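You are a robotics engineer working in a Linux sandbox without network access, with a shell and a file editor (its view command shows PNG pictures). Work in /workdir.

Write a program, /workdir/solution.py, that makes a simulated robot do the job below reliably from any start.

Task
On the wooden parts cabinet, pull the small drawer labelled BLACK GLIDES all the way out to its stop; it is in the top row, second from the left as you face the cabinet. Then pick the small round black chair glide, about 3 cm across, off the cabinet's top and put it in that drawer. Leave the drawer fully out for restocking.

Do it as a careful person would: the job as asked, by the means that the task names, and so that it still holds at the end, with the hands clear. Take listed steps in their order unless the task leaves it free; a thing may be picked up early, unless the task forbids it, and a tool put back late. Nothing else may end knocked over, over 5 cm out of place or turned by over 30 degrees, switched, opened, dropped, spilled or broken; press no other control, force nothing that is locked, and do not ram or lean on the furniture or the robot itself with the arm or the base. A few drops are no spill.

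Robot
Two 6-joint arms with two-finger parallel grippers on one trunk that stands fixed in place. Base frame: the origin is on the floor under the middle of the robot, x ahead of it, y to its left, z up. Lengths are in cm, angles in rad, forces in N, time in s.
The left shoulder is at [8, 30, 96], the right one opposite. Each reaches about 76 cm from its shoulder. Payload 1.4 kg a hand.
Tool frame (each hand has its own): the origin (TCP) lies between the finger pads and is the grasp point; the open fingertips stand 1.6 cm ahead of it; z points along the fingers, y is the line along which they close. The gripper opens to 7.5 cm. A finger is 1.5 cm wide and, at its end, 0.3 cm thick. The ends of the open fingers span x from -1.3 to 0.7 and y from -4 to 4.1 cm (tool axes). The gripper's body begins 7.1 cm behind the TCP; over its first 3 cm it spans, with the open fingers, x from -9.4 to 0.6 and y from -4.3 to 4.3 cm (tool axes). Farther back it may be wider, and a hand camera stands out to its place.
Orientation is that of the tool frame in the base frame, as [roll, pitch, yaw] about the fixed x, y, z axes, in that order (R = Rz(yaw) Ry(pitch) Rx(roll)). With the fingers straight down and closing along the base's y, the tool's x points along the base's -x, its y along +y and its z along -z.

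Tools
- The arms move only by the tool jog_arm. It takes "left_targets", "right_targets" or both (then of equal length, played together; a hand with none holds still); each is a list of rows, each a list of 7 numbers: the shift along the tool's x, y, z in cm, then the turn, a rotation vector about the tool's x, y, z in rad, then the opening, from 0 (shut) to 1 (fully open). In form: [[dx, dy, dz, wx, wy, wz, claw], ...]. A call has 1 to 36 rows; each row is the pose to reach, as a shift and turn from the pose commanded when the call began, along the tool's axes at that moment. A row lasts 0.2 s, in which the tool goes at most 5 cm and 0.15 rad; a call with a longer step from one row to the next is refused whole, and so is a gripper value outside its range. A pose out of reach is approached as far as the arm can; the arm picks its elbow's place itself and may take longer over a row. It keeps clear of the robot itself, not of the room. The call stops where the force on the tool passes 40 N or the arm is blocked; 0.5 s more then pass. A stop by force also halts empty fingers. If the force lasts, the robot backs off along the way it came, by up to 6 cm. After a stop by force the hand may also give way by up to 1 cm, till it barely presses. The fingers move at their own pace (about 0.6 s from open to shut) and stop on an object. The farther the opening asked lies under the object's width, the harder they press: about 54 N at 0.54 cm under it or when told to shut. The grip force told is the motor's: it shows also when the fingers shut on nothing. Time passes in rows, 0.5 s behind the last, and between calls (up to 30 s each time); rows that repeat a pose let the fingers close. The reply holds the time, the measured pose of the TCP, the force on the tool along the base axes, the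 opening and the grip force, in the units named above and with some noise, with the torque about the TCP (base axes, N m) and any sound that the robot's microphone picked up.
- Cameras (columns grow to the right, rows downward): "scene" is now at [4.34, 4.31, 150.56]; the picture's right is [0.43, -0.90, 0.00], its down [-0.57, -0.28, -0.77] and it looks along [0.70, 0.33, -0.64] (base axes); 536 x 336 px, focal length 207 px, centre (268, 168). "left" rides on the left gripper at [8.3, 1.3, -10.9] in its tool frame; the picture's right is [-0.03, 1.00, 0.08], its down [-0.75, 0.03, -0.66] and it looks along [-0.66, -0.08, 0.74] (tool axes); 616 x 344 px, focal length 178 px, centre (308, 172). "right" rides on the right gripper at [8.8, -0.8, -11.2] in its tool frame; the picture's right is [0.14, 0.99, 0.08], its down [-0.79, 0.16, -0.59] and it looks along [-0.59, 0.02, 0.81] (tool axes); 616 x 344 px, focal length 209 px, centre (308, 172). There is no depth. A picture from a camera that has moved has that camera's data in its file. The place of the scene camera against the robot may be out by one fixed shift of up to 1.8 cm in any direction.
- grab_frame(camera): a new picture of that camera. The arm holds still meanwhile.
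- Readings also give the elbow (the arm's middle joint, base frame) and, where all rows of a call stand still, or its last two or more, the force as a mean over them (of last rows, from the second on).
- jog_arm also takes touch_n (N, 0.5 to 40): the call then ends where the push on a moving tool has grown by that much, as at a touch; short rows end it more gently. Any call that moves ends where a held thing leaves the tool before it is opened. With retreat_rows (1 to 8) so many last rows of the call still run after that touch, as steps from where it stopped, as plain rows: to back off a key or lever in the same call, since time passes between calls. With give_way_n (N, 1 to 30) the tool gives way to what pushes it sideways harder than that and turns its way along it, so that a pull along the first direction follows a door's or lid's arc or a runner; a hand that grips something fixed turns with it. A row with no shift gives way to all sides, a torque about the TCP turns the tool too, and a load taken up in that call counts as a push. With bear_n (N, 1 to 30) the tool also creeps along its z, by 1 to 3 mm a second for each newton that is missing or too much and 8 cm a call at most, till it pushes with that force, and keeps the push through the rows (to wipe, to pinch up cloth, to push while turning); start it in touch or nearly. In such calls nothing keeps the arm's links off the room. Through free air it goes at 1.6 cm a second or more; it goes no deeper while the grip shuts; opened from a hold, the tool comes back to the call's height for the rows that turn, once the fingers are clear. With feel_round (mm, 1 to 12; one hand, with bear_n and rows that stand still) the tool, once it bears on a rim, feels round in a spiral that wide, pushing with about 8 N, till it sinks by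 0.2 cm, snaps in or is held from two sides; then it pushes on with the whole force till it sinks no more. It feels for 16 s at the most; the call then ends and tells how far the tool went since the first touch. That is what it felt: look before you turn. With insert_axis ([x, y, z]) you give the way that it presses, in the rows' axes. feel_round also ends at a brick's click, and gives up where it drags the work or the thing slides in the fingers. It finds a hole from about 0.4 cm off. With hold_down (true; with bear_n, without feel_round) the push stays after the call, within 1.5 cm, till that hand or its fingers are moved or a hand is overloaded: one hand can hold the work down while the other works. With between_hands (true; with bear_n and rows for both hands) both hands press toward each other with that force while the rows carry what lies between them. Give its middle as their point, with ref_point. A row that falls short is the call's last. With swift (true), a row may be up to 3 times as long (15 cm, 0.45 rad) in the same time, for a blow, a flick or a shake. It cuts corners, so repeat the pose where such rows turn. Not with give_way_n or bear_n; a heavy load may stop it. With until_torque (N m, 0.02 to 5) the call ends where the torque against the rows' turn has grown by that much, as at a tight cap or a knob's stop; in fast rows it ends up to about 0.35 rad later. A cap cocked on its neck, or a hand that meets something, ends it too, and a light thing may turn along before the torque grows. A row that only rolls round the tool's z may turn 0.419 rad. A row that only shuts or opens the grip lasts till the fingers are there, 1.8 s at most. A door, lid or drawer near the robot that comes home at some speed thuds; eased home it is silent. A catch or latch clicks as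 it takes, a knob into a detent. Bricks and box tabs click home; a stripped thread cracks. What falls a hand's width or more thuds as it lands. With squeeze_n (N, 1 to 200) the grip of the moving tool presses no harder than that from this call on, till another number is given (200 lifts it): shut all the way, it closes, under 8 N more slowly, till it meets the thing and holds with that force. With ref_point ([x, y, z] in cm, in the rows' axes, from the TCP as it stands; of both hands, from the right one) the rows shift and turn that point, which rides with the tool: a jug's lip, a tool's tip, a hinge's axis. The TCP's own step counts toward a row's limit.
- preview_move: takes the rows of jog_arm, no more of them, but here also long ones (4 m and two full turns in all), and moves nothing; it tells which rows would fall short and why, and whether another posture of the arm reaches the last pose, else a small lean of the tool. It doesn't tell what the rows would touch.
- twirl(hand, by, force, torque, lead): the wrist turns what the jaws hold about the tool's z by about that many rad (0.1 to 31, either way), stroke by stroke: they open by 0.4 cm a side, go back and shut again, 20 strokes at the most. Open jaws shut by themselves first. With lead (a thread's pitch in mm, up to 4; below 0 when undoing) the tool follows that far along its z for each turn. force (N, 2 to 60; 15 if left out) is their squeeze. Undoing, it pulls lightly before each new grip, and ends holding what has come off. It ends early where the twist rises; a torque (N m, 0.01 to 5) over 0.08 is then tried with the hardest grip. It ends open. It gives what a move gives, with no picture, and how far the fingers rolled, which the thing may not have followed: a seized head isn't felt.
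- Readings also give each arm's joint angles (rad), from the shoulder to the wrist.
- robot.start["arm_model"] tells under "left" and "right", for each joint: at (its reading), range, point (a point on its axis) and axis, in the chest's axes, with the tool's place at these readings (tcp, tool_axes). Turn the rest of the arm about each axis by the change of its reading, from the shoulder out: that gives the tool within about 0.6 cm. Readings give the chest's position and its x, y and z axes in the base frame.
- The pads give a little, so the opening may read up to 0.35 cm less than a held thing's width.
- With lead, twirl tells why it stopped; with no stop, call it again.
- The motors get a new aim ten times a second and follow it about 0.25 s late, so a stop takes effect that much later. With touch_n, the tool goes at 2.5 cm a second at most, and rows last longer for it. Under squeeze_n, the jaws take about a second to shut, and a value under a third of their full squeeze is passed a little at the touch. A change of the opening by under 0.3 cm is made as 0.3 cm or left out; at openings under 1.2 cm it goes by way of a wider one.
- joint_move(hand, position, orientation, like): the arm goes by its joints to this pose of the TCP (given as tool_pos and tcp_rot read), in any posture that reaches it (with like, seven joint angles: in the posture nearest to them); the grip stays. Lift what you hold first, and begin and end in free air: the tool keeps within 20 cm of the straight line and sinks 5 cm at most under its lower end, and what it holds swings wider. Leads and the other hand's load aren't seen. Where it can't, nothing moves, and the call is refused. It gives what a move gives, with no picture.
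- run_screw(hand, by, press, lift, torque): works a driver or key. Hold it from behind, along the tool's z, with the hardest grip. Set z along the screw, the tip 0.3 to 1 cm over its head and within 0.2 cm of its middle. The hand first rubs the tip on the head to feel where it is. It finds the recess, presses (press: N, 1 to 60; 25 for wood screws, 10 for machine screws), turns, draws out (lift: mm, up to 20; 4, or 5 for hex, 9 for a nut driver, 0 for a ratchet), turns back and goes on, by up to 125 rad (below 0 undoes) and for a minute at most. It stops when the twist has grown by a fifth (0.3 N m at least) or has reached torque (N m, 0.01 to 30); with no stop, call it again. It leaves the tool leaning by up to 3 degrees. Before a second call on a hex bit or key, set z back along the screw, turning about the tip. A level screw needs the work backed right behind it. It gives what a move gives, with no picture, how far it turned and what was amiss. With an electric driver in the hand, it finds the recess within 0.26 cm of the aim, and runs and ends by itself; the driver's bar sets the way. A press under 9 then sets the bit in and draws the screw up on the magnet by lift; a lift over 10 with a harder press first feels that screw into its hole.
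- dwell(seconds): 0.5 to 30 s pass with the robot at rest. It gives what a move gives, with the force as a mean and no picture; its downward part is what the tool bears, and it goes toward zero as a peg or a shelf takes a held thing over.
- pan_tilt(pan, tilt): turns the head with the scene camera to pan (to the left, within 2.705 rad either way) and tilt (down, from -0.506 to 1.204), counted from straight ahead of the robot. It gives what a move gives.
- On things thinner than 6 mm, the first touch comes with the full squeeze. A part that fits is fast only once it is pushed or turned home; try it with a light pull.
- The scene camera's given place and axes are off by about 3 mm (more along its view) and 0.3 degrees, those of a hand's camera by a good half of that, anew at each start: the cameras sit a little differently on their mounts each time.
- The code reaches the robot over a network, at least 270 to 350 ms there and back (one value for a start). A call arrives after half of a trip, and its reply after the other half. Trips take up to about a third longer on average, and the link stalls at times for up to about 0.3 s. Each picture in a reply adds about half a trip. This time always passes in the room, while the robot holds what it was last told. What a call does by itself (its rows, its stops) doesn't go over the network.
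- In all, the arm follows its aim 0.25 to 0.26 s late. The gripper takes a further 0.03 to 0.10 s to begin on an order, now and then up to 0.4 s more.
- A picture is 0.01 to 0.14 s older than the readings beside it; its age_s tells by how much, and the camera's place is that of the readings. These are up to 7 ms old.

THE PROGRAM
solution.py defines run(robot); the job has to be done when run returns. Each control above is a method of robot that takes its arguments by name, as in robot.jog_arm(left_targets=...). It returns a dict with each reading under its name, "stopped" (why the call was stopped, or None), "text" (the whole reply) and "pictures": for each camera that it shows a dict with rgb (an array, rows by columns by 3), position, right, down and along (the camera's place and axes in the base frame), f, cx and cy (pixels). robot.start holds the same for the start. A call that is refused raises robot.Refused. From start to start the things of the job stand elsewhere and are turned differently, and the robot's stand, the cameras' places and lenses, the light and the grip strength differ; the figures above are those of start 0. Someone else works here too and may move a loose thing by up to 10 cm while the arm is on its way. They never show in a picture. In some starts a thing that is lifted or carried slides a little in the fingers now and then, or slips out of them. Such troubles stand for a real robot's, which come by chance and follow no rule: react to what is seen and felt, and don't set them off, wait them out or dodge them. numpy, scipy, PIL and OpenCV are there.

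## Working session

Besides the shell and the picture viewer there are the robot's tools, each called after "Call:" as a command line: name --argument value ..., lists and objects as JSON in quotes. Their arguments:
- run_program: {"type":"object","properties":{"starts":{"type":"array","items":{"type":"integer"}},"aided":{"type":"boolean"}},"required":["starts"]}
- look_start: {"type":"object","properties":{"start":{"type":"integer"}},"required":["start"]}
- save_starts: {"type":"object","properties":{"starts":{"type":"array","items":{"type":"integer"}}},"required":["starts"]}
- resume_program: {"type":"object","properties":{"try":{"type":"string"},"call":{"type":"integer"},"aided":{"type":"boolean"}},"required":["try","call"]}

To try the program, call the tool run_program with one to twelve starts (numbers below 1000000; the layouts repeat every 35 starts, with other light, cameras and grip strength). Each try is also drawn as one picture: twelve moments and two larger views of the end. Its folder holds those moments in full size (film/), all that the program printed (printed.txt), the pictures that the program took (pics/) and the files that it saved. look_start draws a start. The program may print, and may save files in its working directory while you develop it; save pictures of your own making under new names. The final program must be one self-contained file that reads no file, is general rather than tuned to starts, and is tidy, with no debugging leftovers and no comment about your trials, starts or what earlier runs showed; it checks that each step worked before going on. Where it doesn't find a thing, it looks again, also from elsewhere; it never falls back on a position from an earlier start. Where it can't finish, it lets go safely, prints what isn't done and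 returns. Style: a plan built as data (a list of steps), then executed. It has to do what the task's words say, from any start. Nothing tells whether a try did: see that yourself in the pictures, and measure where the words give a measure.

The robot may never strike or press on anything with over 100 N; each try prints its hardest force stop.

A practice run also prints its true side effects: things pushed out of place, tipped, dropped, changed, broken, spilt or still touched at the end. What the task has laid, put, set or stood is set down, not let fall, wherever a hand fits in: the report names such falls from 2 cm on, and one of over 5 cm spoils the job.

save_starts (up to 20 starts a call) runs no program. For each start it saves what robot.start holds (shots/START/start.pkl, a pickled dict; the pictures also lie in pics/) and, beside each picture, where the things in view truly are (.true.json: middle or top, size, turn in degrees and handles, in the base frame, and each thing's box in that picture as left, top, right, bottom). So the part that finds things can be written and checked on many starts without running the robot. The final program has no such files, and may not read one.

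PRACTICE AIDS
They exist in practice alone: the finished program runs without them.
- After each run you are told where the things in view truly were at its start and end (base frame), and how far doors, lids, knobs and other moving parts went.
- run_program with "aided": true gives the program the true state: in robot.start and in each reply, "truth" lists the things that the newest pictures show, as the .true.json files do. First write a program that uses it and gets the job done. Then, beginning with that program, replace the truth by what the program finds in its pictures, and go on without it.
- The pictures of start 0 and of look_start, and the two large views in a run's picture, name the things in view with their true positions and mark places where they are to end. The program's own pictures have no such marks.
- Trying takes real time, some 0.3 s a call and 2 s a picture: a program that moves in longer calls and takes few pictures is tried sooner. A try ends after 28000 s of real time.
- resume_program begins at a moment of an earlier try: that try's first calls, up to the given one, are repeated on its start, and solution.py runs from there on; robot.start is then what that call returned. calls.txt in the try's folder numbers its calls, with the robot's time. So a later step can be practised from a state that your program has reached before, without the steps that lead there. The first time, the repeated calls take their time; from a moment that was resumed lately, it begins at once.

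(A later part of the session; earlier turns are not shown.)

```bash
cd /workdir/dev; ls; wc -l p*.py; cat p7_choose.py
```

```text
bak
bundle.py
calib.py
common.py
dbg.py
e1.py
e2.py
ed.py
fits.pkl
hfits.pkl
lc.sh
lg.sh
lib.py
meas.pkl
mk.sh
mont.py
o5.txt
o6.txt
oa.txt
ob.txt
p1_geom.py
p2_arm.py
p3_room.py
p4_see.py
p5_path.py
p6_robot.py
p7_choose.py
p8_job.py
r1.py
sh.py
sh2.py
t1.py
t10.py
t11.py
t12.py
t13.py
t14.py
t15.py
t16.py
t2.py
t20.py
t21.py
t22.py
t23.py
t24.py
t25.py
t26.py
t27.py
t28.py
t29.py
t3.py
t30.py
t31.py
t32.py
t33.py
t34.py
t4.py
t5.py
t6.py
t7.py
t8.py
t9.py
x1.py
x2.py
x3.py
xlib.py
zm.py
   83 p1_geom.py
   99 p2_arm.py
  189 p3_room.py
  327 p4_see.py
   76 p5_path.py
  275 p6_robot.py
  194 p7_choose.py
  384 p8_job.py
 1627 total
# ---------------------------------------------------------------- choosing poses

FACING = np.array([-Z, -X, Y]).T
DOWN = np.diag([-1.0, 1.0, -1.0])
KNOB_OPENING, GLIDE_OPENING = 4.0, 4.6
LEAST_EASE, FAIR_EASE = 0.25, 0.45
ALL_ROUND = (-3.5, 3.5)
OVER_GLIDE, OVER_DRAWER = 6.0, 12.0

Choice = namedtuple("Choice", "arm pose ease merit")


def worth(ease):
    return np.log(np.maximum(ease, LEAST_EASE)) + np.minimum(ease / LEAST_EASE - 1, 0)


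def search(arm, rate, ranges, count, rounds=6):
    """The best choice over ranges of numbers, for which rate gives poses, ease and cost."""
    low, high = np.array(ranges, float).T
    tries = RNG.uniform(low, high, (count, len(low)))
    for width in np.geomspace(0.12, 0.012, rounds):
        poses, ease, cost = rate(*tries.T)
        best = np.argsort(cost - worth(ease))[:180 // rounds]
        varied = tries[RNG.choice(best, 2400 // rounds)]
        varied += RNG.normal(size=varied.shape) * (RNG.random(varied.shape) < 3.5 / len(low)) * (high - low) * width
        tries = np.vstack([tries[best], np.clip(varied, low, high)])
    return Choice(arm, poses[best[0]], ease[best[0]], (worth(ease) - cost)[best[0]])


def best_of(choices, failure):
    """The best of the choices that can be carried out; an arm that is at work already is preferred."""
    choices = [choice for choice in choices if choice.ease > LEAST_EASE]
    if not choices:
        raise Failed(failure)
    return max(choices, key=lambda choice: choice.merit - 0.35 * choice.arm.folded)


def least_ease(arm, tests, opening):
    """The least ease of each candidate over pairs of poses and room. Hopeless ones are dropped early."""
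    ease = np.full(len(tests[0][0]), np.inf)
    for poses, room in tests:
        alive = ease > -0.5
        ease[alive] = np.minimum(ease[alive], arm.ease(poses[alive], opening, room))
    return ease


def viewpoint(arm, patch, span, distance, earlier=()):
    """A pose from which the hand's camera shows a patch, given by its frame; not where it was earlier."""
    room, screens = arm.room(), Boxes().add(TOP_X, TOP_Y, TOP_Z)
    add_tray(screens, arm.job.cabinet.out[WANTED])
    x, y = grid(np.linspace(-span[0], span[0], 6), np.linspace(-span[1], span[1], 6))
    targets = apply(patch, np.c_[x, y, 0 * x])

    def rate(around, slant, roll, far, nod):
        aimed = patch @ pose(turn(Z, around) @ turn(Y, slant) @ turn(Z, roll - around) @ DOWN)
        eyes = aimed @ pose(turn(X, -nod), -distance * far[:, None] * Z)
        poses = eyes @ inv(arm.model.camera)
        ease = arm.ease(poses, FULL_OPEN, lambda points: room(points) - 2.5)
        shown = arm.lens.index(arm.lens.project(eyes, targets))[2]
        shown[ease > 0] &= screens.in_sight(eyes[ease > 0, None, :3, 3], targets)
        cost = 3 * (1 - shown.mean(1)) + 0.7 * slant ** 2 + (far - 1) ** 2
        cost += 0.1 * np.abs(arm.posture(poses) - arm.joints).max(1)
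        for eye in earlier:
            cost += 1.5 * np.exp(-(np.linalg.norm(eyes[:, :3, 3] - eye[:3, 3], axis=1) / (0.45 * distance)) ** 2)
        return poses, np.minimum(ease, 1), cost

    return search(arm, rate, [ALL_ROUND, (0, 1.0), ALL_ROUND, (0.75, 1.3), (-0.1, 0.5)], 2500)


def knob_grip(arm, out, goal):
    """A grip on the knob, as if the drawer were shut, that serves to pull it from out to goal."""
    rooms = {y: arm.room(y) for y in (out, goal)}

    def rate(roll, pitch, lean, inset):
        R = turn(Y, roll) @ FACING @ turn(Y, pitch) @ turn(X, lean)
        grips = pose(R, KNOB) @ shift(np.outer(inset, X) - 0.7 * Z)
        tests = [(shift(-y * Y) @ grips @ shift(-back * Z), rooms[y])
                 for y, back in ((out, 0), (goal, 0), (goal, 3), (out, 4.5))]
        return grips, least_ease(arm, tests, KNOB_OPENING), pitch ** 2 + 3 * lean ** 2 + 0.5 * (inset - 0.6) ** 2

    return search(arm, rate, [ALL_ROUND, (-1.3, 1.3), (-0.35, 0.35), (0.3, 1.1)], 8000)


def from_above(heading, tilt, lean, places):
    """Poses that have the pads on the axis of a lying glide, and the fingertips just over its foot."""
    R = turn(Z, heading) @ DOWN @ turn(X, lean) @ turn(Y, -tilt)
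    tips = np.array([[x, y, 1.6] for x in (-1.1, 0.7) for y in (-2.0, 2.0)])
    lift = 0.25 - 0.7 * np.abs(lean) - (R @ tips.T)[:, 2].min(1)
    return pose(R, places - (R @ PAD) * [1, 1, 0] + lift[:, None] * Z)


def backed(grips, distance):
    """Poses drawn back from a grip on the glide, between straight up and along the fingers."""
    return shift(distance * unit(Z - grips[..., :3, 2])) @ grips


def standoff(arm, grips):
    """Poses drawn back from a grip on the glide, so far that the camera looks over the top's edge."""
    eye_height = (grips @ arm.model.camera)[..., 2, 3:]
    return backed(grips, np.maximum(OVER_GLIDE, 1.3 * (3 - eye_height)))


def raised(holds, height):
    """Poses over a hold in the drawer, a little farther from the top's edge."""
    return shift(height * (Z - 0.1 * Y)) @ holds


def glide_grip(arm, glide):
    """A grip on the glide where it lies."""
    room = arm.room()

    def rate(heading, tilt, lean):
        grips = from_above(heading, tilt, lean, glide)
        tests = [(poses, room) for poses in (grips, backed(grips, 3), standoff(arm, grips))]
        return grips, least_ease(arm, tests, GLIDE_OPENING), 0.7 * (tilt - 0.5) ** 2 + 7 * lean ** 2

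    return search(arm, rate, [ALL_ROUND, (-0.4, 1.5), (-0.4, 0.4)], 6000)


def drawer_hold(arm, grip):
    """A pose that sets the glide, taken with that grip, on the drawer's floor."""
    front, room = FRONT_Y[1] - arm.job.cabinet.out[WANTED], arm.room()

    def rate(heading, tilt, lean, x, y):
        holds = from_above(heading, tilt, lean, np.c_[x, front + y, 0 * x + FLOOR_Z])
        tests = [(raised(holds, up), lambda points: room(points) + 0.3) for up in (0, 3, 7, OVER_DRAWER)]
        tipped = np.linalg.norm(holds[:, 2, :3] - grip[2, :3], axis=1)
        turned = np.abs(arm.posture(holds) - arm.posture(grip)).max(1)
        return holds, least_ease(arm, tests, 3.6), 0.8 * tipped ** 2 + 0.04 * turned ** 2

    return search(arm, rate, [ALL_ROUND, (0, 0.9), (-0.25, 0.25), (-3.5, 3.5), (3, 8)], 6000)


def transfer(arm, glide):
    """A grip on the glide, rated together with the hold that sets it into the drawer, which may be tight."""
    grip = glide_grip(arm, glide)
    hold = drawer_hold(arm, grip.pose)
    return Choice(arm, grip.pose, grip.ease if hold.ease > LEAST_EASE else -1, grip.merit + hold.merit)


def carrying_way(arm, start, end):
    """Poses from start to end that keep the glide low, and over the top or the drawer."""
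    room, ends = arm.room(), arm.posture(np.array([start, end]))
    below = Boxes().add(TOP_X, TOP_Y, (-99, 99)).add(INNER_X, (FRONT_Y[1] - TRAVEL, 9), (-99, 99))

    def corner(near, x, y, z, share, tilt):
        R = arm.pose_at(ends[0] + np.outer(share, ends[1] - ends[0]))[:, :3, :3]
        return pose(R @ turn(Y, -tilt), near[:3, 3] + np.c_[x, y, z])

    def rate(*numbers):
        corners = np.stack(np.broadcast_arrays(start, corner(start, *numbers[:5]), corner(end, *numbers[5:]), end), 1)
        poses = np.concatenate([blend(corners[:, k], corners[:, k + 1], 7) for k in range(3)], 1)
        ease = arm.ease(poses, 3.0, room)
        risk = np.clip(1 + below.distance(poses[..., :3, 3]) / 1.5, 0, 1) + 0.04 * poses[..., 2, 3] + 0.1
        risk += 2 * np.maximum(1 - arm.ease(poses, 3.0, lambda points: room(points) - 1.5), 0) ** 2
        lengths = np.repeat(apart(corners[:, 1:], corners[:, :-1]) / 7, 7, 1)
        return corners, np.minimum(ease.min(1), 1), 0.04 * (risk * lengths).sum(1)

    return search(arm, rate, [(-10, 10), (-10, 10), (-1, 16), (0, 1), (-0.4, 0.4)] * 2, 400, 24)


def places_aside(battery, grip, glide):
    """Frames that a battery can be moved to in a straight line; first those that leave most room for the grip."""
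    arm, top = grip.arm, Boxes().add(TOP_X, TOP_Y, (-99, 99))
    body = Boxes().add(*np.outer(BATTERY_FOOT / 2, [-1, 1]), (0, BATTERY_HEIGHT))
    foot = np.array(grid(*np.outer(BATTERY_FOOT / 2, np.linspace(-1, 1, 5)), [1])).T
    ways = np.array(grid(np.arange(-16, 17), np.arange(-16, 17), [0])).T
    goals = shift(ways) @ battery
    free = top.distance(apply(goals, foot)).max(1) <= max(top.distance(apply(battery, foot)).max(), -1.5)
    for share in np.linspace(0.125, 1, 8):
        passing = shift(share * ways) @ battery
        free &= arm.job.cabinet.clutter.distance(apply(passing, foot)).min(1) > 1.2 * share
        free &= body.distance(apply(inv(passing), glide)) > (GLIDE_RADIUS + 1.5) * np.sqrt(share)
    goals, lengths = goals[free], np.linalg.norm(ways[free], axis=1)
    places, radii = arm.spheres(arm.posture(blend(standoff(arm, grip.pose), grip.pose, 3)), GLIDE_OPENING)
    gaps = (body.distance(apply(inv(goals)[:, None], places)) - radii).min((1, 2))
    return goals[np.argsort(0.15 * lengths - np.minimum(gaps, 2.5))[:20]]


def battery_move(arm, battery, goals):
    """A grip on a battery's handle, and the pose that sets it down at one of the goals, an early one if it can."""
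    room = arm.room()

    def rate(flip, tilt, lean, k):
        heading = yaw_of(battery) + np.pi * (flip > 0)
        start = from_above(heading, tilt, lean, apply(battery, (BATTERY_BODY + 0.1) * Z))
        end = goals[np.int32(k)] @ inv(battery) @ start
        tests = [(backed(poses, back), room) for back in (0, OVER_GLIDE) for poses in (start, end)]
        cost = 0.05 * k + tilt ** 2 + 20 * lean ** 2
        return np.stack([start, end], 1), least_ease(arm, tests, GLIDE_OPENING), cost

    return search(arm, rate, [(-1, 1), (-0.3, 1.2), (-0.1, 0.1), (0, len(goals) - 0.01)], 6000)
```

```bash
cd /workdir/dev; cat p8_job.py
```

```text
# ---------------------------------------------------------------- the job

class Job:
    """The robot, what it knows so far, and the steps of the job."""

    def __init__(self, robot):
        self.robot, self.readings = robot, dict(robot.start)
        self.arms = [Arm(self, side) for side in ("left", "right")]
        self.cabinet = self.glide = self.carrier = self.taken_at = self.hold = None
        self.battery_home = self.others = None

    def call(self, control, **arguments):
        try:
            reply = getattr(self.robot, control)(**arguments)
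        except self.robot.Refused as refusal:
            raise Failed(f"{control} was refused: {refusal}") from refusal
        self.readings.update(reply)
        return reply

    def view(self, camera):
        picture = self.call("grab_frame", camera=camera)["pictures"][camera]
        return View(picture, [part for arm in self.arms for part in arm.parts(camera)])

    def views_of(self, patch, span, distance, count, gauge=False):
        """Pictures of a patch by the hands' cameras, each from another place."""
        eyes = []
        for _ in range(count):
            choice = best_of([viewpoint(arm, patch, span, distance, eyes) for arm in self.arms],
                             "no hand can bring its camera there")
            eyes.append(choice.pose @ choice.arm.model.camera)
            choice.arm.reach(choice.pose, FULL_OPEN)
            sight = choice.arm.glance(gauge)
            if sight:
                yield sight

    @property
    def out(self):
        return self.cabinet.out[WANTED]

    @property
    def holding(self):
        return self.carrier is not None and self.carrier.opening == 0 and 1.0 < self.carrier.width < 3.4

    @property
    def stowed(self):
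        return self.glide is not None and self.glide[2] < RIM_Z

    @property
    def taken(self):
        return self.holding or self.stowed

    # -- looking round

    def find_cabinet(self):
        pan, tilt = self.readings["head pan, tilt"]
        for more_pan, more_tilt in ((0, 0), (0.3, 0.1), (-0.3, 0.1), (0.9, 0), (-0.9, 0), (1.6, 0), (-1.6, 0)):
            if more_pan:
                self.call("pan_tilt", pan=float(np.clip(pan + more_pan, -2.7, 2.7)), tilt=min(tilt + more_tilt, 1.2))
            view = self.view("scene")
            quality, frame = max((fit_cabinet(view, guess) for guess in cabinet_guesses(view)), key=lambda fit: fit[0])
            if quality > 0.65:
                self.cabinet = Cabinet(frame)
                return
        raise Failed("the head camera doesn't show the cabinet")

    def clear_hands(self):
        for arm in self.arms:
            _, y, z = arm.pose[:3, 3]
            if y > TOP_Y[0] and 0 < z < BATTERY_HEIGHT + 4 and self.cabinet.clutter.distance(arm.pose[None, :3, 3]) < 0:
                arm.creep(shift((BATTERY_HEIGHT + 5 - z) * Z) @ arm.pose)
            arm.fold()

    def views_of_top(self):
        """Pictures of the top, which map the batteries anew: over the drawer and left of it, then farther right."""
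        clutter = Clutter()
        for x, count in ((-9, 4), (16, 2)):
            for view, eye in self.views_of(shift(x, 10, 0), (15, 16), 34, count):
                clutter.carve(view, eye, battery_pixels(view, eye))
                self.cabinet.clutter = clutter
                yield view, eye, (TOP_X[0], x + 22)

    def map_top(self):
        if next(self.views_of_top(), None) is None:
            raise Failed("the hands' cameras don't show the top")

    def survey_top(self, views):
        best = NO_SIGHTING
        for count, (view, eye, xs) in enumerate(self.views_of_top(), 1):
            best = max(best, spot_glide(view, eye, xs, TOP_Y, 0), key=lambda sighting: sighting.merit)
            if count >= views and best.merit > SURE:
                break
        return best

    def survey_drawers(self):
        patch = pose(turn(X, np.pi / 2 - 0.04 * self.out), (0, FRONT_Y[0] - self.out, -10))
        for _ in self.views_of(patch, (14, 6), 25, 3, gauge=True):
            if self.cabinet.seen[WANTED]:
                return
        raise Failed("the drawer's label is not to be seen")

    def survey_tray(self):
        best, front = NO_SIGHTING, FRONT_Y[1] - self.out
        for view, eye in self.views_of(shift(0, (front + TOP_Y[0]) / 2, FLOOR_Z), (5.5, 4.5), 30, 3):
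            sighting = spot_glide(view, eye, INNER_X, (front, TOP_Y[0] + 6), FLOOR_Z)
            best = max(best, sighting, key=lambda sighting: sighting.merit)
            if best.merit > SURE:
                break
        return best

    # -- the drawer

    def pull_drawer(self):
        """Pulls to the stop with one grip, or with several where the top's overhang or the joints call for it."""
        for _ in range(3):
            goals = [TRAVEL] + [goal for goal in (6.5, 11.5) if goal > self.out + 2][:1]
            options = [(knob_grip(arm, self.out, goal), goal) for goal in goals for arm in self.arms]
            choices = [choice._replace(pose=(choice.pose, goal), merit=choice.merit + 0.6 * (goal == TRAVEL))
                       for choice, goal in options]
            arm, (grip, goal) = best_of(choices, "no hand can get at the knob")[:2]
            self.pull(arm, grip, goal)
            if goal == TRAVEL:
                return
        raise Failed("the drawer doesn't come out")

    def pull(self, arm, grip, goal):
        def at_knob(back):
            return shift(-self.out * Y) @ grip @ shift(-back * Z)

        arm.reach(at_knob(4.5), KNOB_OPENING)
        arm.look(gauge=True)
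        arm.approach(at_knob(2.8))
        arm.look(gauge=True)
        arm.arrive(at_knob(2.2), 1.0)
        arm.arrive(at_knob(0))
        try:
            arm.grip(0)
            self.draw_out(arm, goal)
        finally:
            arm.follow(blend(arm.aim, arm.reading, 3)[:2], pressing=True)
            arm.grip(KNOB_OPENING)
            arm.creep(arm.pose @ shift(-3 * Z))

    def draw_out(self, arm, goal):
        shut_y = arm.pose[1, 3] + self.out

        def draw(length, step):
            """Tells how far the drawer came."""
            if not 1.3 < arm.width < 2.8:
                raise Failed("the knob is not in the fingers")
            before = self.out
            arm.push(-length * Y, step)
            self.cabinet.out[WANTED] = shut_y - arm.pose[1, 3]
            return self.out - before

        draw(max(min(goal, TRAVEL - 1) - self.out, 0), 1.0)
        if goal < TRAVEL:
            return
        for _ in range(9):
            if draw(0.8, 0.4) < 0.35 and self.out > TRAVEL - 1.5 or self.out > TRAVEL + 2:
                self.cabinet.out[WANTED] = TRAVEL
                return
        raise Failed("the drawer doesn't come to its stop")

    def drawer_is_out(self):
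        self.survey_drawers()
        if self.out < TRAVEL - 0.5:
            raise Failed(f"the drawer is {self.out:.1f} cm out, of {TRAVEL}")
        self.cabinet.out[WANTED] = TRAVEL

    # -- the glide

    def find_glide(self, views=2):
        self.glide, best = None, self.survey_top(views)
        if best.merit <= SURE:
            best = max(best, self.survey_tray(), key=lambda sighting: sighting.merit)
        if best.merit < LIKELY:
            raise Failed("the glide is not to be seen")
        self.glide = best.place

    def transfers(self):
        return [transfer(arm, self.glide) for arm in self.arms]

    def easiest_grip(self):
        return max(self.transfers(), key=lambda choice: choice.ease)

    def pick_glide(self):
        arm, planned = best_of(self.transfers(), "no hand can bring the glide to the drawer")[:2]

        def grip_by(view, eye):
            if eye[2, 3] < 0.5:
                return self.taken_at
            merit, glide = track_glide(view, eye, self.glide)
            if merit < 0.8 * LIKELY or abs(glide[2]) > 0.8:
                arm.creep(standoff(arm, planned))
                raise Failed("the glide no longer lies where it was seen")
            return shift(glide - self.glide) @ planned

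        self.taken_at = planned
        arm.reach(standoff(arm, planned), GLIDE_OPENING)
        self.taken_at = grip_by(*arm.look())
        arm.approach(backed(self.taken_at, 3.5))
        for _ in range(3):
            self.taken_at = grip_by(*arm.picture())
            if arm.miss(self.taken_at) < 0.35:
                break
            arm.arrive(self.taken_at, 0.7)
        if abs(planned[2, 1]) > 0.15:  # a leaning hand rests its lower finger, so that the upper one catches the rim
            arm.push(-(0.5 + (arm.pose - self.taken_at)[2, 3]) * Z, 0.3)
        self.carrier = arm
        arm.grip(0)
        arm.move(backed(self.taken_at, 4), 0.6)

    def glide_is_held(self):
        if not self.holding:
            raise Failed("the glide is not in the fingers")

    def carry(self, goal):
        arm, corners, ease, _ = carrying_way(self.carrier, self.carrier.pose, goal)
        if ease > LEAST_EASE:
            arm.walk(np.concatenate([between(a, b, 0.2) for a, b in zip(corners, corners[1:])]))
        else:
            arm.travel(goal)

    def carry_glide(self):
        self.hold = best_of([drawer_hold(self.carrier, self.taken_at)], "the hand can't get into the drawer").pose
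        self.carry(raised(self.hold, OVER_DRAWER))

    def set_glide_down(self):
        arm = self.carrier
        for height in (OVER_DRAWER - 2, 2.5):
            arm.look()
            arm.approach(raised(self.hold, height))
            self.glide_is_held()
        self.let_down(self.hold)
        arm.creep(raised(self.hold, 4))
        arm.move(raised(self.hold, OVER_DRAWER), 1.0)

    def let_down(self, place):
        """Lowers the glide until it rests, about at that pose of the hand, and lets it go."""
        arm, stalls = self.carrier, 0
        for _ in range(14):
            before = arm.pose[2, 3]
            arm.push(-0.5 * Z, 0.3)
            self.glide_is_held()
            height = arm.pose[2, 3] - place[2, 3]
            stalls = stalls + 1 if before - arm.pose[2, 3] < 0.25 else 0
            if stalls >= 2 and height < 1.5:
                arm.push(0.6 * Z, 0.3)
                arm.grip(arm.width + 1.0)
                self.glide = None
                return
            if height < -2 or stalls > 3:
                break
        arm.creep(raised(place, 4))
        raise Failed("the glide doesn't come to rest where it should")

    def glide_is_in(self):
        merit, place = self.survey_tray()
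        if merit < LIKELY:
            raise Failed("the glide is not to be seen in the drawer")
        self.glide = place

    # -- a battery that is in the way

    def make_room(self):
        """Where a closer look still finds no good grip on the glide, moves the battery that hinders it."""
        self.find_glide(views=4)
        ease = self.easiest_grip().ease
        if ease > FAIR_EASE:
            return
        for battery in self.cabinet.clutter.batteries(self.glide)[:2]:
            with self.without(battery) as self.others:
                grip = self.easiest_grip()
                goals = places_aside(battery, grip, self.glide) if grip.ease > max(ease + 0.2, LEAST_EASE) else []
                moves = [battery_move(arm, battery, goals) for arm in self.arms if len(goals)]
            if any(move.ease > LEAST_EASE for move in moves):
                self.battery_home = battery
                self.move_battery(battery, moves)
                self.find_glide(views=3)
                return

    @contextmanager
    def without(self, battery):
        clutter, self.cabinet.clutter = self.cabinet.clutter, self.cabinet.clutter.marked(battery, False)
        yield self.cabinet.clutter
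        self.cabinet.clutter = clutter

    def move_battery(self, battery, moves):
        """Takes it by its handle, and lifts it no more than to take its weight."""
        arm, (start, end) = best_of(moves, "no hand can move the battery")[:2]
        arm.reach(backed(start, OVER_GLIDE), GLIDE_OPENING)
        arm.glance()
        arm.approach(backed(start, 3.5))
        arm.arrive(start, 0.8)
        arm.grip(0)
        self.cabinet.clutter = self.cabinet.clutter.marked(end @ inv(start) @ battery, True)
        try:
            for target in (shift(2.8 * Z) @ start, shift(2.8 * Z) @ end, shift(-0.4 * Z) @ end):
                if not 0.6 < arm.width < 3:
                    raise Failed("the battery's handle is not in the fingers")
                arm.move(target, 0.4)
        finally:
            arm.grip(GLIDE_OPENING)
            arm.creep(backed(arm.pose, OVER_GLIDE))

    def put_battery_back(self):
        home = self.battery_home
        for _ in range(3):
            list(islice(self.views_of_top(), 4))
            battery = next((frame for frame in self.cabinet.clutter.batteries(home[:3, 3])
                            if self.others.distance(apply(frame, Z[None])) > 0), None)
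            if battery is None:
                raise Failed("the battery that was moved is not to be seen")
            battery = min((battery, battery @ pose(turn(Z, np.pi))), key=lambda frame: apart(frame, home))
            if apart(battery, home) < 3:
                self.battery_home = None
                return
            with self.without(battery):
                moves = [battery_move(arm, battery, home[None]) for arm in self.arms]
            self.move_battery(battery, moves)
        raise Failed("the battery doesn't stand where it stood")

    # -- giving up

    def withdraw(self):
        """Puts a glide that is still held back where it lay, and takes the hands away."""
        if self.holding:
            self.carry(backed(self.taken_at, 3))
            self.carrier.arrive(raised(self.taken_at, 1), 1.0)
            self.let_down(self.taken_at)
            self.carrier.creep(backed(self.taken_at, OVER_GLIDE))
        if self.battery_home is not None:
            self.put_battery_back()
        if self.cabinet:
            self.clear_hands()


# ---------------------------------------------------------------- the plan

Step = namedtuple("Step", "name do check back_to needless", defaults=(None, None, lambda job: False))
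TRIES = 8

PLAN = [
    Step("find the cabinet", Job.find_cabinet),
    Step("fold the arms", Job.clear_hands),
    Step("look over the top", Job.map_top),
    Step("look at the drawer", Job.survey_drawers),
    Step("pull the drawer out to its stop", Job.pull_drawer, Job.drawer_is_out, "look at the drawer"),
    Step("find the glide", Job.find_glide, None, None, lambda job: job.taken),
    Step("make room for the hand", Job.make_room, None, "find the glide",
         lambda job: job.taken or job.battery_home is not None or job.easiest_grip().ease > FAIR_EASE),
    Step("pick the glide up", Job.pick_glide, Job.glide_is_held, "find the glide", lambda job: job.taken),
    Step("carry the glide to the drawer", Job.carry_glide, Job.glide_is_held, "find the glide", lambda job: job.stowed),
    Step("set the glide down in it", Job.set_glide_down, Job.glide_is_in, "find the glide", lambda job: job.stowed),
    Step("put back what was moved", Job.put_battery_back, None, None, lambda job: job.battery_home is None),
    Step("leave the drawer fully out", Job.drawer_is_out, None, "look at the drawer"),
    Step("take the hands away", Job.clear_hands),
]


def run(robot):
    job, names = Job(robot), [step.name for step in PLAN]
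    index, failures = 0, [0] * len(PLAN)
    while index < len(PLAN) and failures[index] < TRIES:
        step = PLAN[index]
        try:
            if not step.needless(job):
                step.do(job)
                if step.check:
                    step.check(job)
            index += 1
        except Failed as failure:
            print(f"{step.name}: {failure}")
            failures[index] += 1
            if failures[index] < TRIES:
                index = names.index(step.back_to or step.name)
    if index == len(PLAN):
        print("Done: the glide lies in the drawer, and the drawer is fully out.")
        return
    print("Not done: " + "; ".join(names[index:]) + ".")
    try:
        job.withdraw()
    except Failed as failure:
        print(f"The arms stay where they are: {failure}")
```

```bash
cd /workdir/dev; cat p1_geom.py p2_arm.py p3_room.py
```

```text
import copy
from collections import namedtuple
from contextlib import contextmanager
from itertools import islice

import cv2
import numpy as np
from scipy import ndimage, optimize
from scipy.spatial.transform import Rotation

X, Y, Z = np.eye(3)
RNG = np.random.default_rng(0)


class Failed(Exception):
    """A step could not be done."""


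# ---------------------------------------------------------------- geometry

def unit(v):
    v = np.asarray(v, float)
    return v / np.maximum(np.linalg.norm(v, axis=-1, keepdims=True), 1e-12)


def pose(R=np.eye(3), p=(0, 0, 0)):
    R, p = np.asarray(R, float), np.asarray(p, float)
    T = np.zeros(np.broadcast_shapes(R.shape[:-2], p.shape[:-1]) + (4, 4))
    T[..., :3, :3], T[..., :3, 3], T[..., 3, 3] = R, p, 1
    return T


def shift(*p):
    return pose(p=p[0] if len(p) == 1 else p)


def inv(T):
    return np.linalg.inv(T)


def apply(T, points):
    """Points (n, 3) or one point through a pose or a stack of poses."""
    points = np.asarray(points, float)
    if points.ndim == 1:
        return T[..., :3, :3] @ points + T[..., :3, 3]
    return points @ np.swapaxes(T[..., :3, :3], -1, -2) + T[..., None, :3, 3]


def turn(axis, angle):
    """Rotation matrices about one axis."""
    K = np.cross(np.eye(3), unit(axis))
    angle = np.asarray(angle, float)[..., None, None]
    return np.eye(3) + np.sin(angle) * K + (1 - np.cos(angle)) * (K @ K)


def rotvec(T):
    return Rotation.from_matrix(T[..., :3, :3]).as_rotvec()


def twist(v):
    """The pose of a shift and a rotation vector."""
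    return pose(Rotation.from_rotvec(v[..., 3:]).as_matrix(), v[..., :3])


def angle_about(axis, a, b):
    """The turn about an axis that brings direction a to b."""
    along = (a @ axis) * (b @ axis)
    return np.arctan2(np.cross(a, b) @ axis, (a * b).sum(-1) - along)


def yaw_of(T):
    return np.arctan2(T[..., 1, 0], T[..., 0, 0])


def wrap(a):
    return (a + np.pi) % (2 * np.pi) - np.pi


def grid(*axes):
    """All combinations of the values, one array an axis."""
    return [m.ravel() for m in np.meshgrid(*axes, indexing="ij")]


# ---------------------------------------------------------------- the arm's model

JOINTS = [0, 1, 3, 4, 5, 6]
FULL_OPEN = 7.5
PAD = np.array([-0.4, 0.0, 0.6])
TRUNK = [((-7, 16.8), (-42.5, 42.5), (79, 87)), ((-8, 8), (-8, 8), (0, 79)),
         ((-3.5, 3.5), (-3.5, 3.5), (87, 138)), ((-12, 12), (-12, 12), (138, 170))]


def beads(a, b, n):
    """Spheres (x, y, z, radius) strung from a to b."""
    return np.linspace(np.asarray(a, float), np.asarray(b, float), n)


def finger_spheres():
    """The rim of one finger, its pad at y = 0: a straight front and a back that widens like a ramp."""
    rim = np.array([[0.4, -6.4], [0.4, 1.35], [-0.8, 1.35], [-5.4, -2.8], [-7.4, -4.0], [-9.2, -4.6], [-9.2, -6.4]])
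    run = np.r_[0, np.cumsum(np.linalg.norm(np.diff(rim, axis=0), axis=1))]
    at = np.r_[np.linspace(0, run[1], 8), np.linspace(run[2], run[5], 11), run[6]]
    x, z = np.interp(at, run, rim[:, 0]), np.interp(at, run, rim[:, 1])
    thick = np.interp(z, [-4.5, 1.35], [2.0, 0.1])
    return np.vstack([np.c_[x, y, z, np.full(len(x), 0.25)] for y in (np.full(len(x), 0.2), thick)])


FINGER = finger_spheres()


class ArmModel:
    """Kinematics of one arm, and its shape as spheres."""

    def __init__(self, data, chest, camera):
        self.at = np.array(data["at"])[JOINTS]
        self.low, self.high = np.array(data["range"])[JOINTS].T
        self.point = apply(chest, np.array(data["point"])[JOINTS])
        self.axis = unit(np.array(data["axis"])[JOINTS] @ chest[:3, :3].T)
        axes = Rotation.from_matrix(np.array(data["tool_axes"]).T).as_matrix()
        self.tool = chest @ pose(axes, data["tcp"])
        p, a = self.point, self.axis
        self.wrist = p[4] + a[4] * ((p[5] - p[4]) @ a[4])
        self.low[2] = self.at[2] - angle_about(a[1], p[2] - p[1], p[3] - p[2]) + 0.15
        self.camera = camera

    def links(self, q):
        T, out = np.eye(4), []
        for k in range(6):
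            R = turn(self.axis[k], np.asarray(q)[..., k] - self.at[k])
            T = T @ pose(R, self.point[k] - R @ self.point[k])
            out.append(T)
        return out

    def forward(self, q):
        return self.links(q)[5] @ self.tool

    def inverse(self, T):
        """Joint angles for tool poses, with the elbow up. Out of reach, the elbow comes out straight."""
        p, a = self.point, self.axis
        D = T @ inv(self.tool)
        wrist = apply(D, self.wrist)
        d0 = angle_about(a[0], np.cross(a[1], Z), wrist - p[0])
        back = turn(a[0], -d0)
        R = back @ D[..., :3, :3]
        wrist = (back @ (wrist - p[0])[..., None])[..., 0] + p[0]
        roll_axis = R @ a[5]
        sense = np.sign(np.cross(a[4], a[5]) @ a[1])
        d4 = sense * (np.arcsin(np.clip(roll_axis @ a[1], -1, 1)) - np.arcsin(a[5] @ a[1]))
        pitch = angle_about(a[1], turn(a[4], d4) @ a[5], roll_axis)
        flange = turn(a[1], pitch) @ turn(a[4], d4)
        d5 = angle_about(a[5], a[4], np.swapaxes(flange, -1, -2) @ R @ a[4])
        reach = wrist - turn(a[1], pitch) @ (self.wrist - p[3]) - p[1]
        upper, fore = p[2] - p[1], p[3] - p[2]
        lu, lf = np.linalg.norm(upper), np.linalg.norm(fore)
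        bend = ((reach ** 2).sum(-1) - lu ** 2 - lf ** 2) / (2 * lu * lf)
        d2 = np.arccos(np.clip(bend, -1, 1)) - angle_about(a[1], upper, fore)
        d1 = angle_about(a[1], upper + turn(a[1], d2) @ fore, reach)
        middle = (self.low + self.high) / 2
        return middle + wrap(self.at + np.stack([d0, d1, d2, pitch - d1 - d2, d4, d5], -1) - middle)

    def hand_parts(self, opening):
        """The hand in the tool frame: two fingers, their rails, the motor and the camera."""
        eye = apply(self.camera, -1.1 * Z) * [1, 0, 1]
        finger = FINGER + [0, opening / 2, 0, 0]
        rails = [beads([x, -3.1, -7.8, 1.2], [x, 3.1, -7.8, 1.2], 5) for x in (-0.4, -3.0, -5.8, -8.4)]
        return [finger, finger * [1, -1, 1, 1], np.vstack(rails),
                beads([-4.9, 0, -10.5, 3.4], [-4.4, 0, -17, 3.4], 4),
                np.vstack([beads([-0.5, 0, -11.8, 0.9], np.r_[eye, 0.9], 7), np.r_[eye, 1.7]])]

    def spheres(self, q, opening):
        """Middles and radii of the spheres of hand and arm at these joint angles."""
        p, links = self.point, self.links(q)
        crook = p[2] + 6.0 * turn(self.axis[1], -1.33) @ unit(p[3] - p[2])
        motor = p[4] + 0.25 * (p[4] - self.wrist)
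        parts = [(links[5] @ self.tool, np.vstack(self.hand_parts(opening))),
                 (links[3], beads(np.r_[p[3], 4.4], np.r_[motor, 4.0], 3)),
                 (links[2], beads(np.r_[crook, 4.4], np.r_[p[3], 3.6], 7)),
                 (links[1], beads(np.r_[p[2], 5.6], np.r_[(p[2] + 2 * p[1]) / 3, 4.2], 5))]
        return (np.concatenate([apply(T, s[:, :3]) for T, s in parts], -2),
                np.concatenate([s[:, 3] for _, s in parts]))


# ---------------------------------------------------------------- the cabinet's model
# Cabinet frame: x to the right as one faces it, y into it, z up. The origin lies on
# the top, over the knob of the wanted drawer when that is shut.

TOP_X, TOP_Y, TOP_Z = (-24.0, 66.0), (-3.15, 26.85), (-2.35, 0.0)
BODY_X, BODY_Y, HEIGHT = (-22.8, 64.8), (2.8, 26.85), 95.3
PITCH = np.array([14.0, 0.0, -8.5])
DRAWERS = [(column, row) for row in range(6) for column in range(-1, 5)]
WANTED = DRAWERS.index((0, 0))
FRONT_X, FRONT_Y, FRONT_Z = (-6.75, 6.75), (2.0, 2.8), (-10.6, -3.1)
LABEL_X, LABEL_Z = (-5.52, 5.52), (-6.72, -4.86)
INNER_X, FLOOR_Z, RIM_Z = (-6.15, 6.15), -10.07, -3.5
KNOB = np.array([0.0, 0.0, -8.27])
KNOB_BOX = (-1.1, 1.1), (-0.7, 0.9), (-1.1, 1.1)
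TRAVEL, AJAR = 16.4, 3.3
WALL_Y = 28.0
LEEWAY = 0.6
BATTERY_FOOT, BATTERY_BODY, BATTERY_HEIGHT, HANDLE_INSET = np.array([9.8, 6.4]), 8.2, 10.1, 1.6
WOOD, PAPER, OTHER = range(3)


class Boxes:
    """A set of boxes, to cast rays at and to keep clear of."""

    def __init__(self):
        self.poses, self.halves, self.stuff, self.drawer, self.outlined = [], [], [], [], []

    def add(self, xs, ys, zs, frame=np.eye(4), stuff=WOOD, drawer=-1, outlined=False):
        span = np.array([xs, ys, zs], float)
        self.poses.append(frame @ shift(span.mean(1)))
        self.halves.append(np.abs(span[:, 1] - span[:, 0]) / 2)
        self.stuff.append(stuff)
        self.drawer.append(drawer)
        self.outlined.append(outlined)
        return self

    def distance(self, points):
        """Signed distance of points from the nearest box."""
        flat = points.reshape(-1, 3).T.astype(np.float32)
        nearest = np.full(flat.shape[1], np.inf, np.float32)
        for T, half in zip(np.float32(self.poses), np.float32(self.halves)):
            d = np.abs(T[:3, :3].T @ (flat - T[:3, 3:])) - half[:, None]
            nearest = np.minimum(nearest, np.sqrt((np.maximum(d, 0) ** 2).sum(0)) + np.minimum(d.max(0), 0))
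        return nearest.reshape(points.shape[:-1])

    def cast(self, origin, rays):
        """For each ray: how far it goes, what it meets, and a number for the face that it meets."""
        depth, stuff, face = np.full(len(rays), np.inf), np.full(len(rays), OTHER), np.full(len(rays), -1)
        for k, (T, half) in enumerate(zip(self.poses, self.halves)):
            start, d = np.atleast_2d(origin - T[:3, 3]) @ T[:3, :3], T[:3, :3].T @ rays.T + 1e-12
            a, b = (-half - start).T / d, (half - start).T / d
            entries = np.minimum(a, b)
            enter = entries.max(0)
            hit = (enter <= np.maximum(a, b).min(0)) & (enter > 0) & (enter < depth)
            depth[hit], stuff[hit], face[hit] = enter[hit], self.stuff[k], 3 * k + entries[:, hit].argmax(0)
        return depth, stuff, face

    def in_sight(self, origin, points):
        """Whether no box stands between the origin and each point."""
        origins, rays = np.broadcast_arrays(origin, points - origin)
        return self.cast(origins.reshape(-1, 3), rays.reshape(-1, 3))[0].reshape(rays.shape[:-1]) > 0.98

    def edges(self, spacing=0.4):
        """Points on the edges of the outlined boxes, their directions, edge numbers and drawers."""
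        parts = []
        for k in np.flatnonzero(self.outlined):
            T, half = self.poses[k], self.halves[k]
            for axis in np.flatnonzero(half > 0.5):
                along = np.eye(3)[axis]
                n = int(2 * half[axis] / spacing) + 1
                steps = np.outer(np.linspace(0.4 - half[axis], half[axis] - 0.4, n), along)
                for corner in np.unique(CORNERS * half * (1 - along), axis=0):
                    parts.append((apply(T, corner + steps), np.tile(T[:3, axis], (n, 1)),
                                  np.full(n, len(parts)), np.full(n, self.drawer[k])))
        return [np.concatenate(column) for column in zip(*parts)]


CORNERS = np.array(grid([-1, 1], [-1, 1], [-1, 1])).T


class Clutter:
    """Where on the top batteries may stand: a map that pictures whittle down."""

    CELL, CORNER = 0.25, np.array([TOP_X[0], TOP_Y[0]]) - 10

    def __init__(self):
        x, y = np.meshgrid(np.arange(self.CORNER[0], TOP_X[1] + 10, self.CELL),
                           np.arange(self.CORNER[1], TOP_Y[1] + 10, self.CELL))
        self.cells = np.stack([x, y, 0 * x], -1)
        self.keep((x > TOP_X[0]) & (x < TOP_X[1]) & (y > TOP_Y[0] - 2) & (y < TOP_Y[1]))

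    def keep(self, taken):
        self.taken = taken
        outside, inside = (cv2.distanceTransform(np.uint8(m), cv2.DIST_L2, 5) for m in (~taken, taken))
        self.apart = self.CELL * (outside - inside)

    def carve(self, view, eye, solid):
        """Frees the cells over which the picture shows something else than a battery."""
        pixels = view.project(eye, self.cells[self.taken][:, None] + np.outer(np.linspace(0.4, BATTERY_BODY, 5), Z))
        row, column, shown = view.index(pixels)
        taken = self.taken.copy()
        taken[self.taken] = ~(shown & ~solid[row, column]).any(1)
        self.keep(ndimage.binary_opening(ndimage.binary_fill_holes(taken), iterations=2))

    def batteries(self, near):
        """The frames of the batteries that stand out singly, x along their length, the nearest first."""
        frames = []
        for outline in cv2.findContours(np.uint8(self.taken), cv2.RETR_EXTERNAL, cv2.CHAIN_APPROX_SIMPLE)[0]:
            middle, sides, angle = cv2.minAreaRect(np.float32(self.CORNER + self.CELL * outline))
            if np.abs(sorted(sides, reverse=True) - BATTERY_FOOT).max() < 2:
                frames.append(pose(turn(Z, np.radians(angle + 90 * (sides[1] > sides[0]))), (*middle, 0)))
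        return sorted(frames, key=lambda frame: np.linalg.norm(frame[:3, 3] - near))

    def marked(self, battery, taken):
        """A copy of the map with a battery put on it or taken off."""
        under = (np.abs(apply(inv(battery), self.cells))[..., :2] < BATTERY_FOOT / 2 + 1.3).all(-1)
        other = copy.copy(self)
        other.keep(np.where(under, taken, self.taken))
        return other

    def distance(self, points):
        on_map = np.clip(points[..., :2], self.CORNER, self.cells[-1, -1, :2])
        aside = sample(self.apart, (on_map - self.CORNER) / self.CELL) + np.abs(points[..., :2] - on_map).max(-1)

        def from_prism(aside, height):
            over = np.maximum(points[..., 2] - height, -points[..., 2])
            return np.hypot(np.maximum(aside, 0), np.maximum(over, 0)) + np.minimum(np.maximum(aside, over), 0)

        return np.minimum(from_prism(aside, BATTERY_BODY), from_prism(aside + HANDLE_INSET, BATTERY_HEIGHT))


class Cabinet:
    """What is known of the cabinet: its frame in the base frame, how far its drawers are out, what stands on it."""

    def __init__(self, frame):
        self.frame = frame
        self.out = np.zeros(len(DRAWERS))
        self.seen = np.zeros(len(DRAWERS), bool)
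        self.clutter = Clutter()

    def drawer_frame(self, k):
        column, row = DRAWERS[k]
        return shift(PITCH * [column, 0, row] - self.out[k] * Y)

    def looks(self):
        """The boxes that a camera sees."""
        boxes = Boxes().add(TOP_X, TOP_Y, TOP_Z, outlined=True)
        boxes.add(BODY_X, BODY_Y, (-HEIGHT, TOP_Z[0]), outlined=True)
        for k in range(len(DRAWERS)):
            frame = self.drawer_frame(k)
            boxes.add(LABEL_X, (FRONT_Y[0] - 0.01,) * 2, LABEL_Z, frame, PAPER, k, True)
            boxes.add(*KNOB_BOX, frame @ shift(KNOB))
            if k == WANTED:
                add_tray(boxes, self.out[k])
            else:
                boxes.add(FRONT_X, (FRONT_Y[0], 20), FRONT_Z, frame)
        return boxes

    def solids(self, out):
        """The boxes to keep clear of, with the wanted drawer that far out.

        The faces that things lie on are lowered a little, since the fingertips go down to them.
        """
        boxes = Boxes().add(TOP_X, TOP_Y, (TOP_Z[0], -LEEWAY)).add(BODY_X, BODY_Y, (-HEIGHT, TOP_Z[0]))
        add_tray(boxes, out, FLOOR_Z - LEEWAY)
        for k, (column, row) in enumerate(DRAWERS):
            if k != WANTED and abs(column) <= 1 and row <= 1:
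                frame = shift(PITCH * [column, 0, row] - (self.out[k] if self.seen[k] else AJAR) * Y)
                boxes.add(FRONT_X, (FRONT_Y[0], 20), FRONT_Z, frame).add(*KNOB_BOX, frame @ shift(KNOB))
        knobs = (KNOB_BOX[1][0] - AJAR, BODY_Y[1])
        boxes.add(BODY_X, knobs, (-HEIGHT, FRONT_Z[1] + 2 * PITCH[2]))
        boxes.add((2 * PITCH[0] + FRONT_X[0], BODY_X[1]), knobs, (-HEIGHT, FRONT_Z[1]))
        boxes.add((-300, 300), (WALL_Y, WALL_Y + 60), (-HEIGHT, 150))
        boxes.add((-40, TOP_X[0] - 3), (TOP_Y[1], WALL_Y + 5), (-HEIGHT, 150))
        boxes.add((5, 90), (WALL_Y - 5, WALL_Y + 5), (20, 150))
        for part in TRUNK:
            boxes.add(*part, inv(self.frame))
        return boxes


def add_tray(boxes, out, floor=FLOOR_Z):
    """The wanted drawer, as a front, a floor and two sides."""
    frame, length = shift(-out * Y), (FRONT_Y[1], FRONT_Y[1] + 20)
    boxes.add(FRONT_X, FRONT_Y, FRONT_Z, frame, drawer=WANTED, outlined=out > 8)
    boxes.add(INNER_X, length, (floor - 0.4, floor), frame)
    for side in (-1, 1):
        boxes.add(side * (INNER_X[1] + np.array([0, 0.4])), length, (FLOOR_Z - 0.4, RIM_Z), frame, outlined=out > 8)
```

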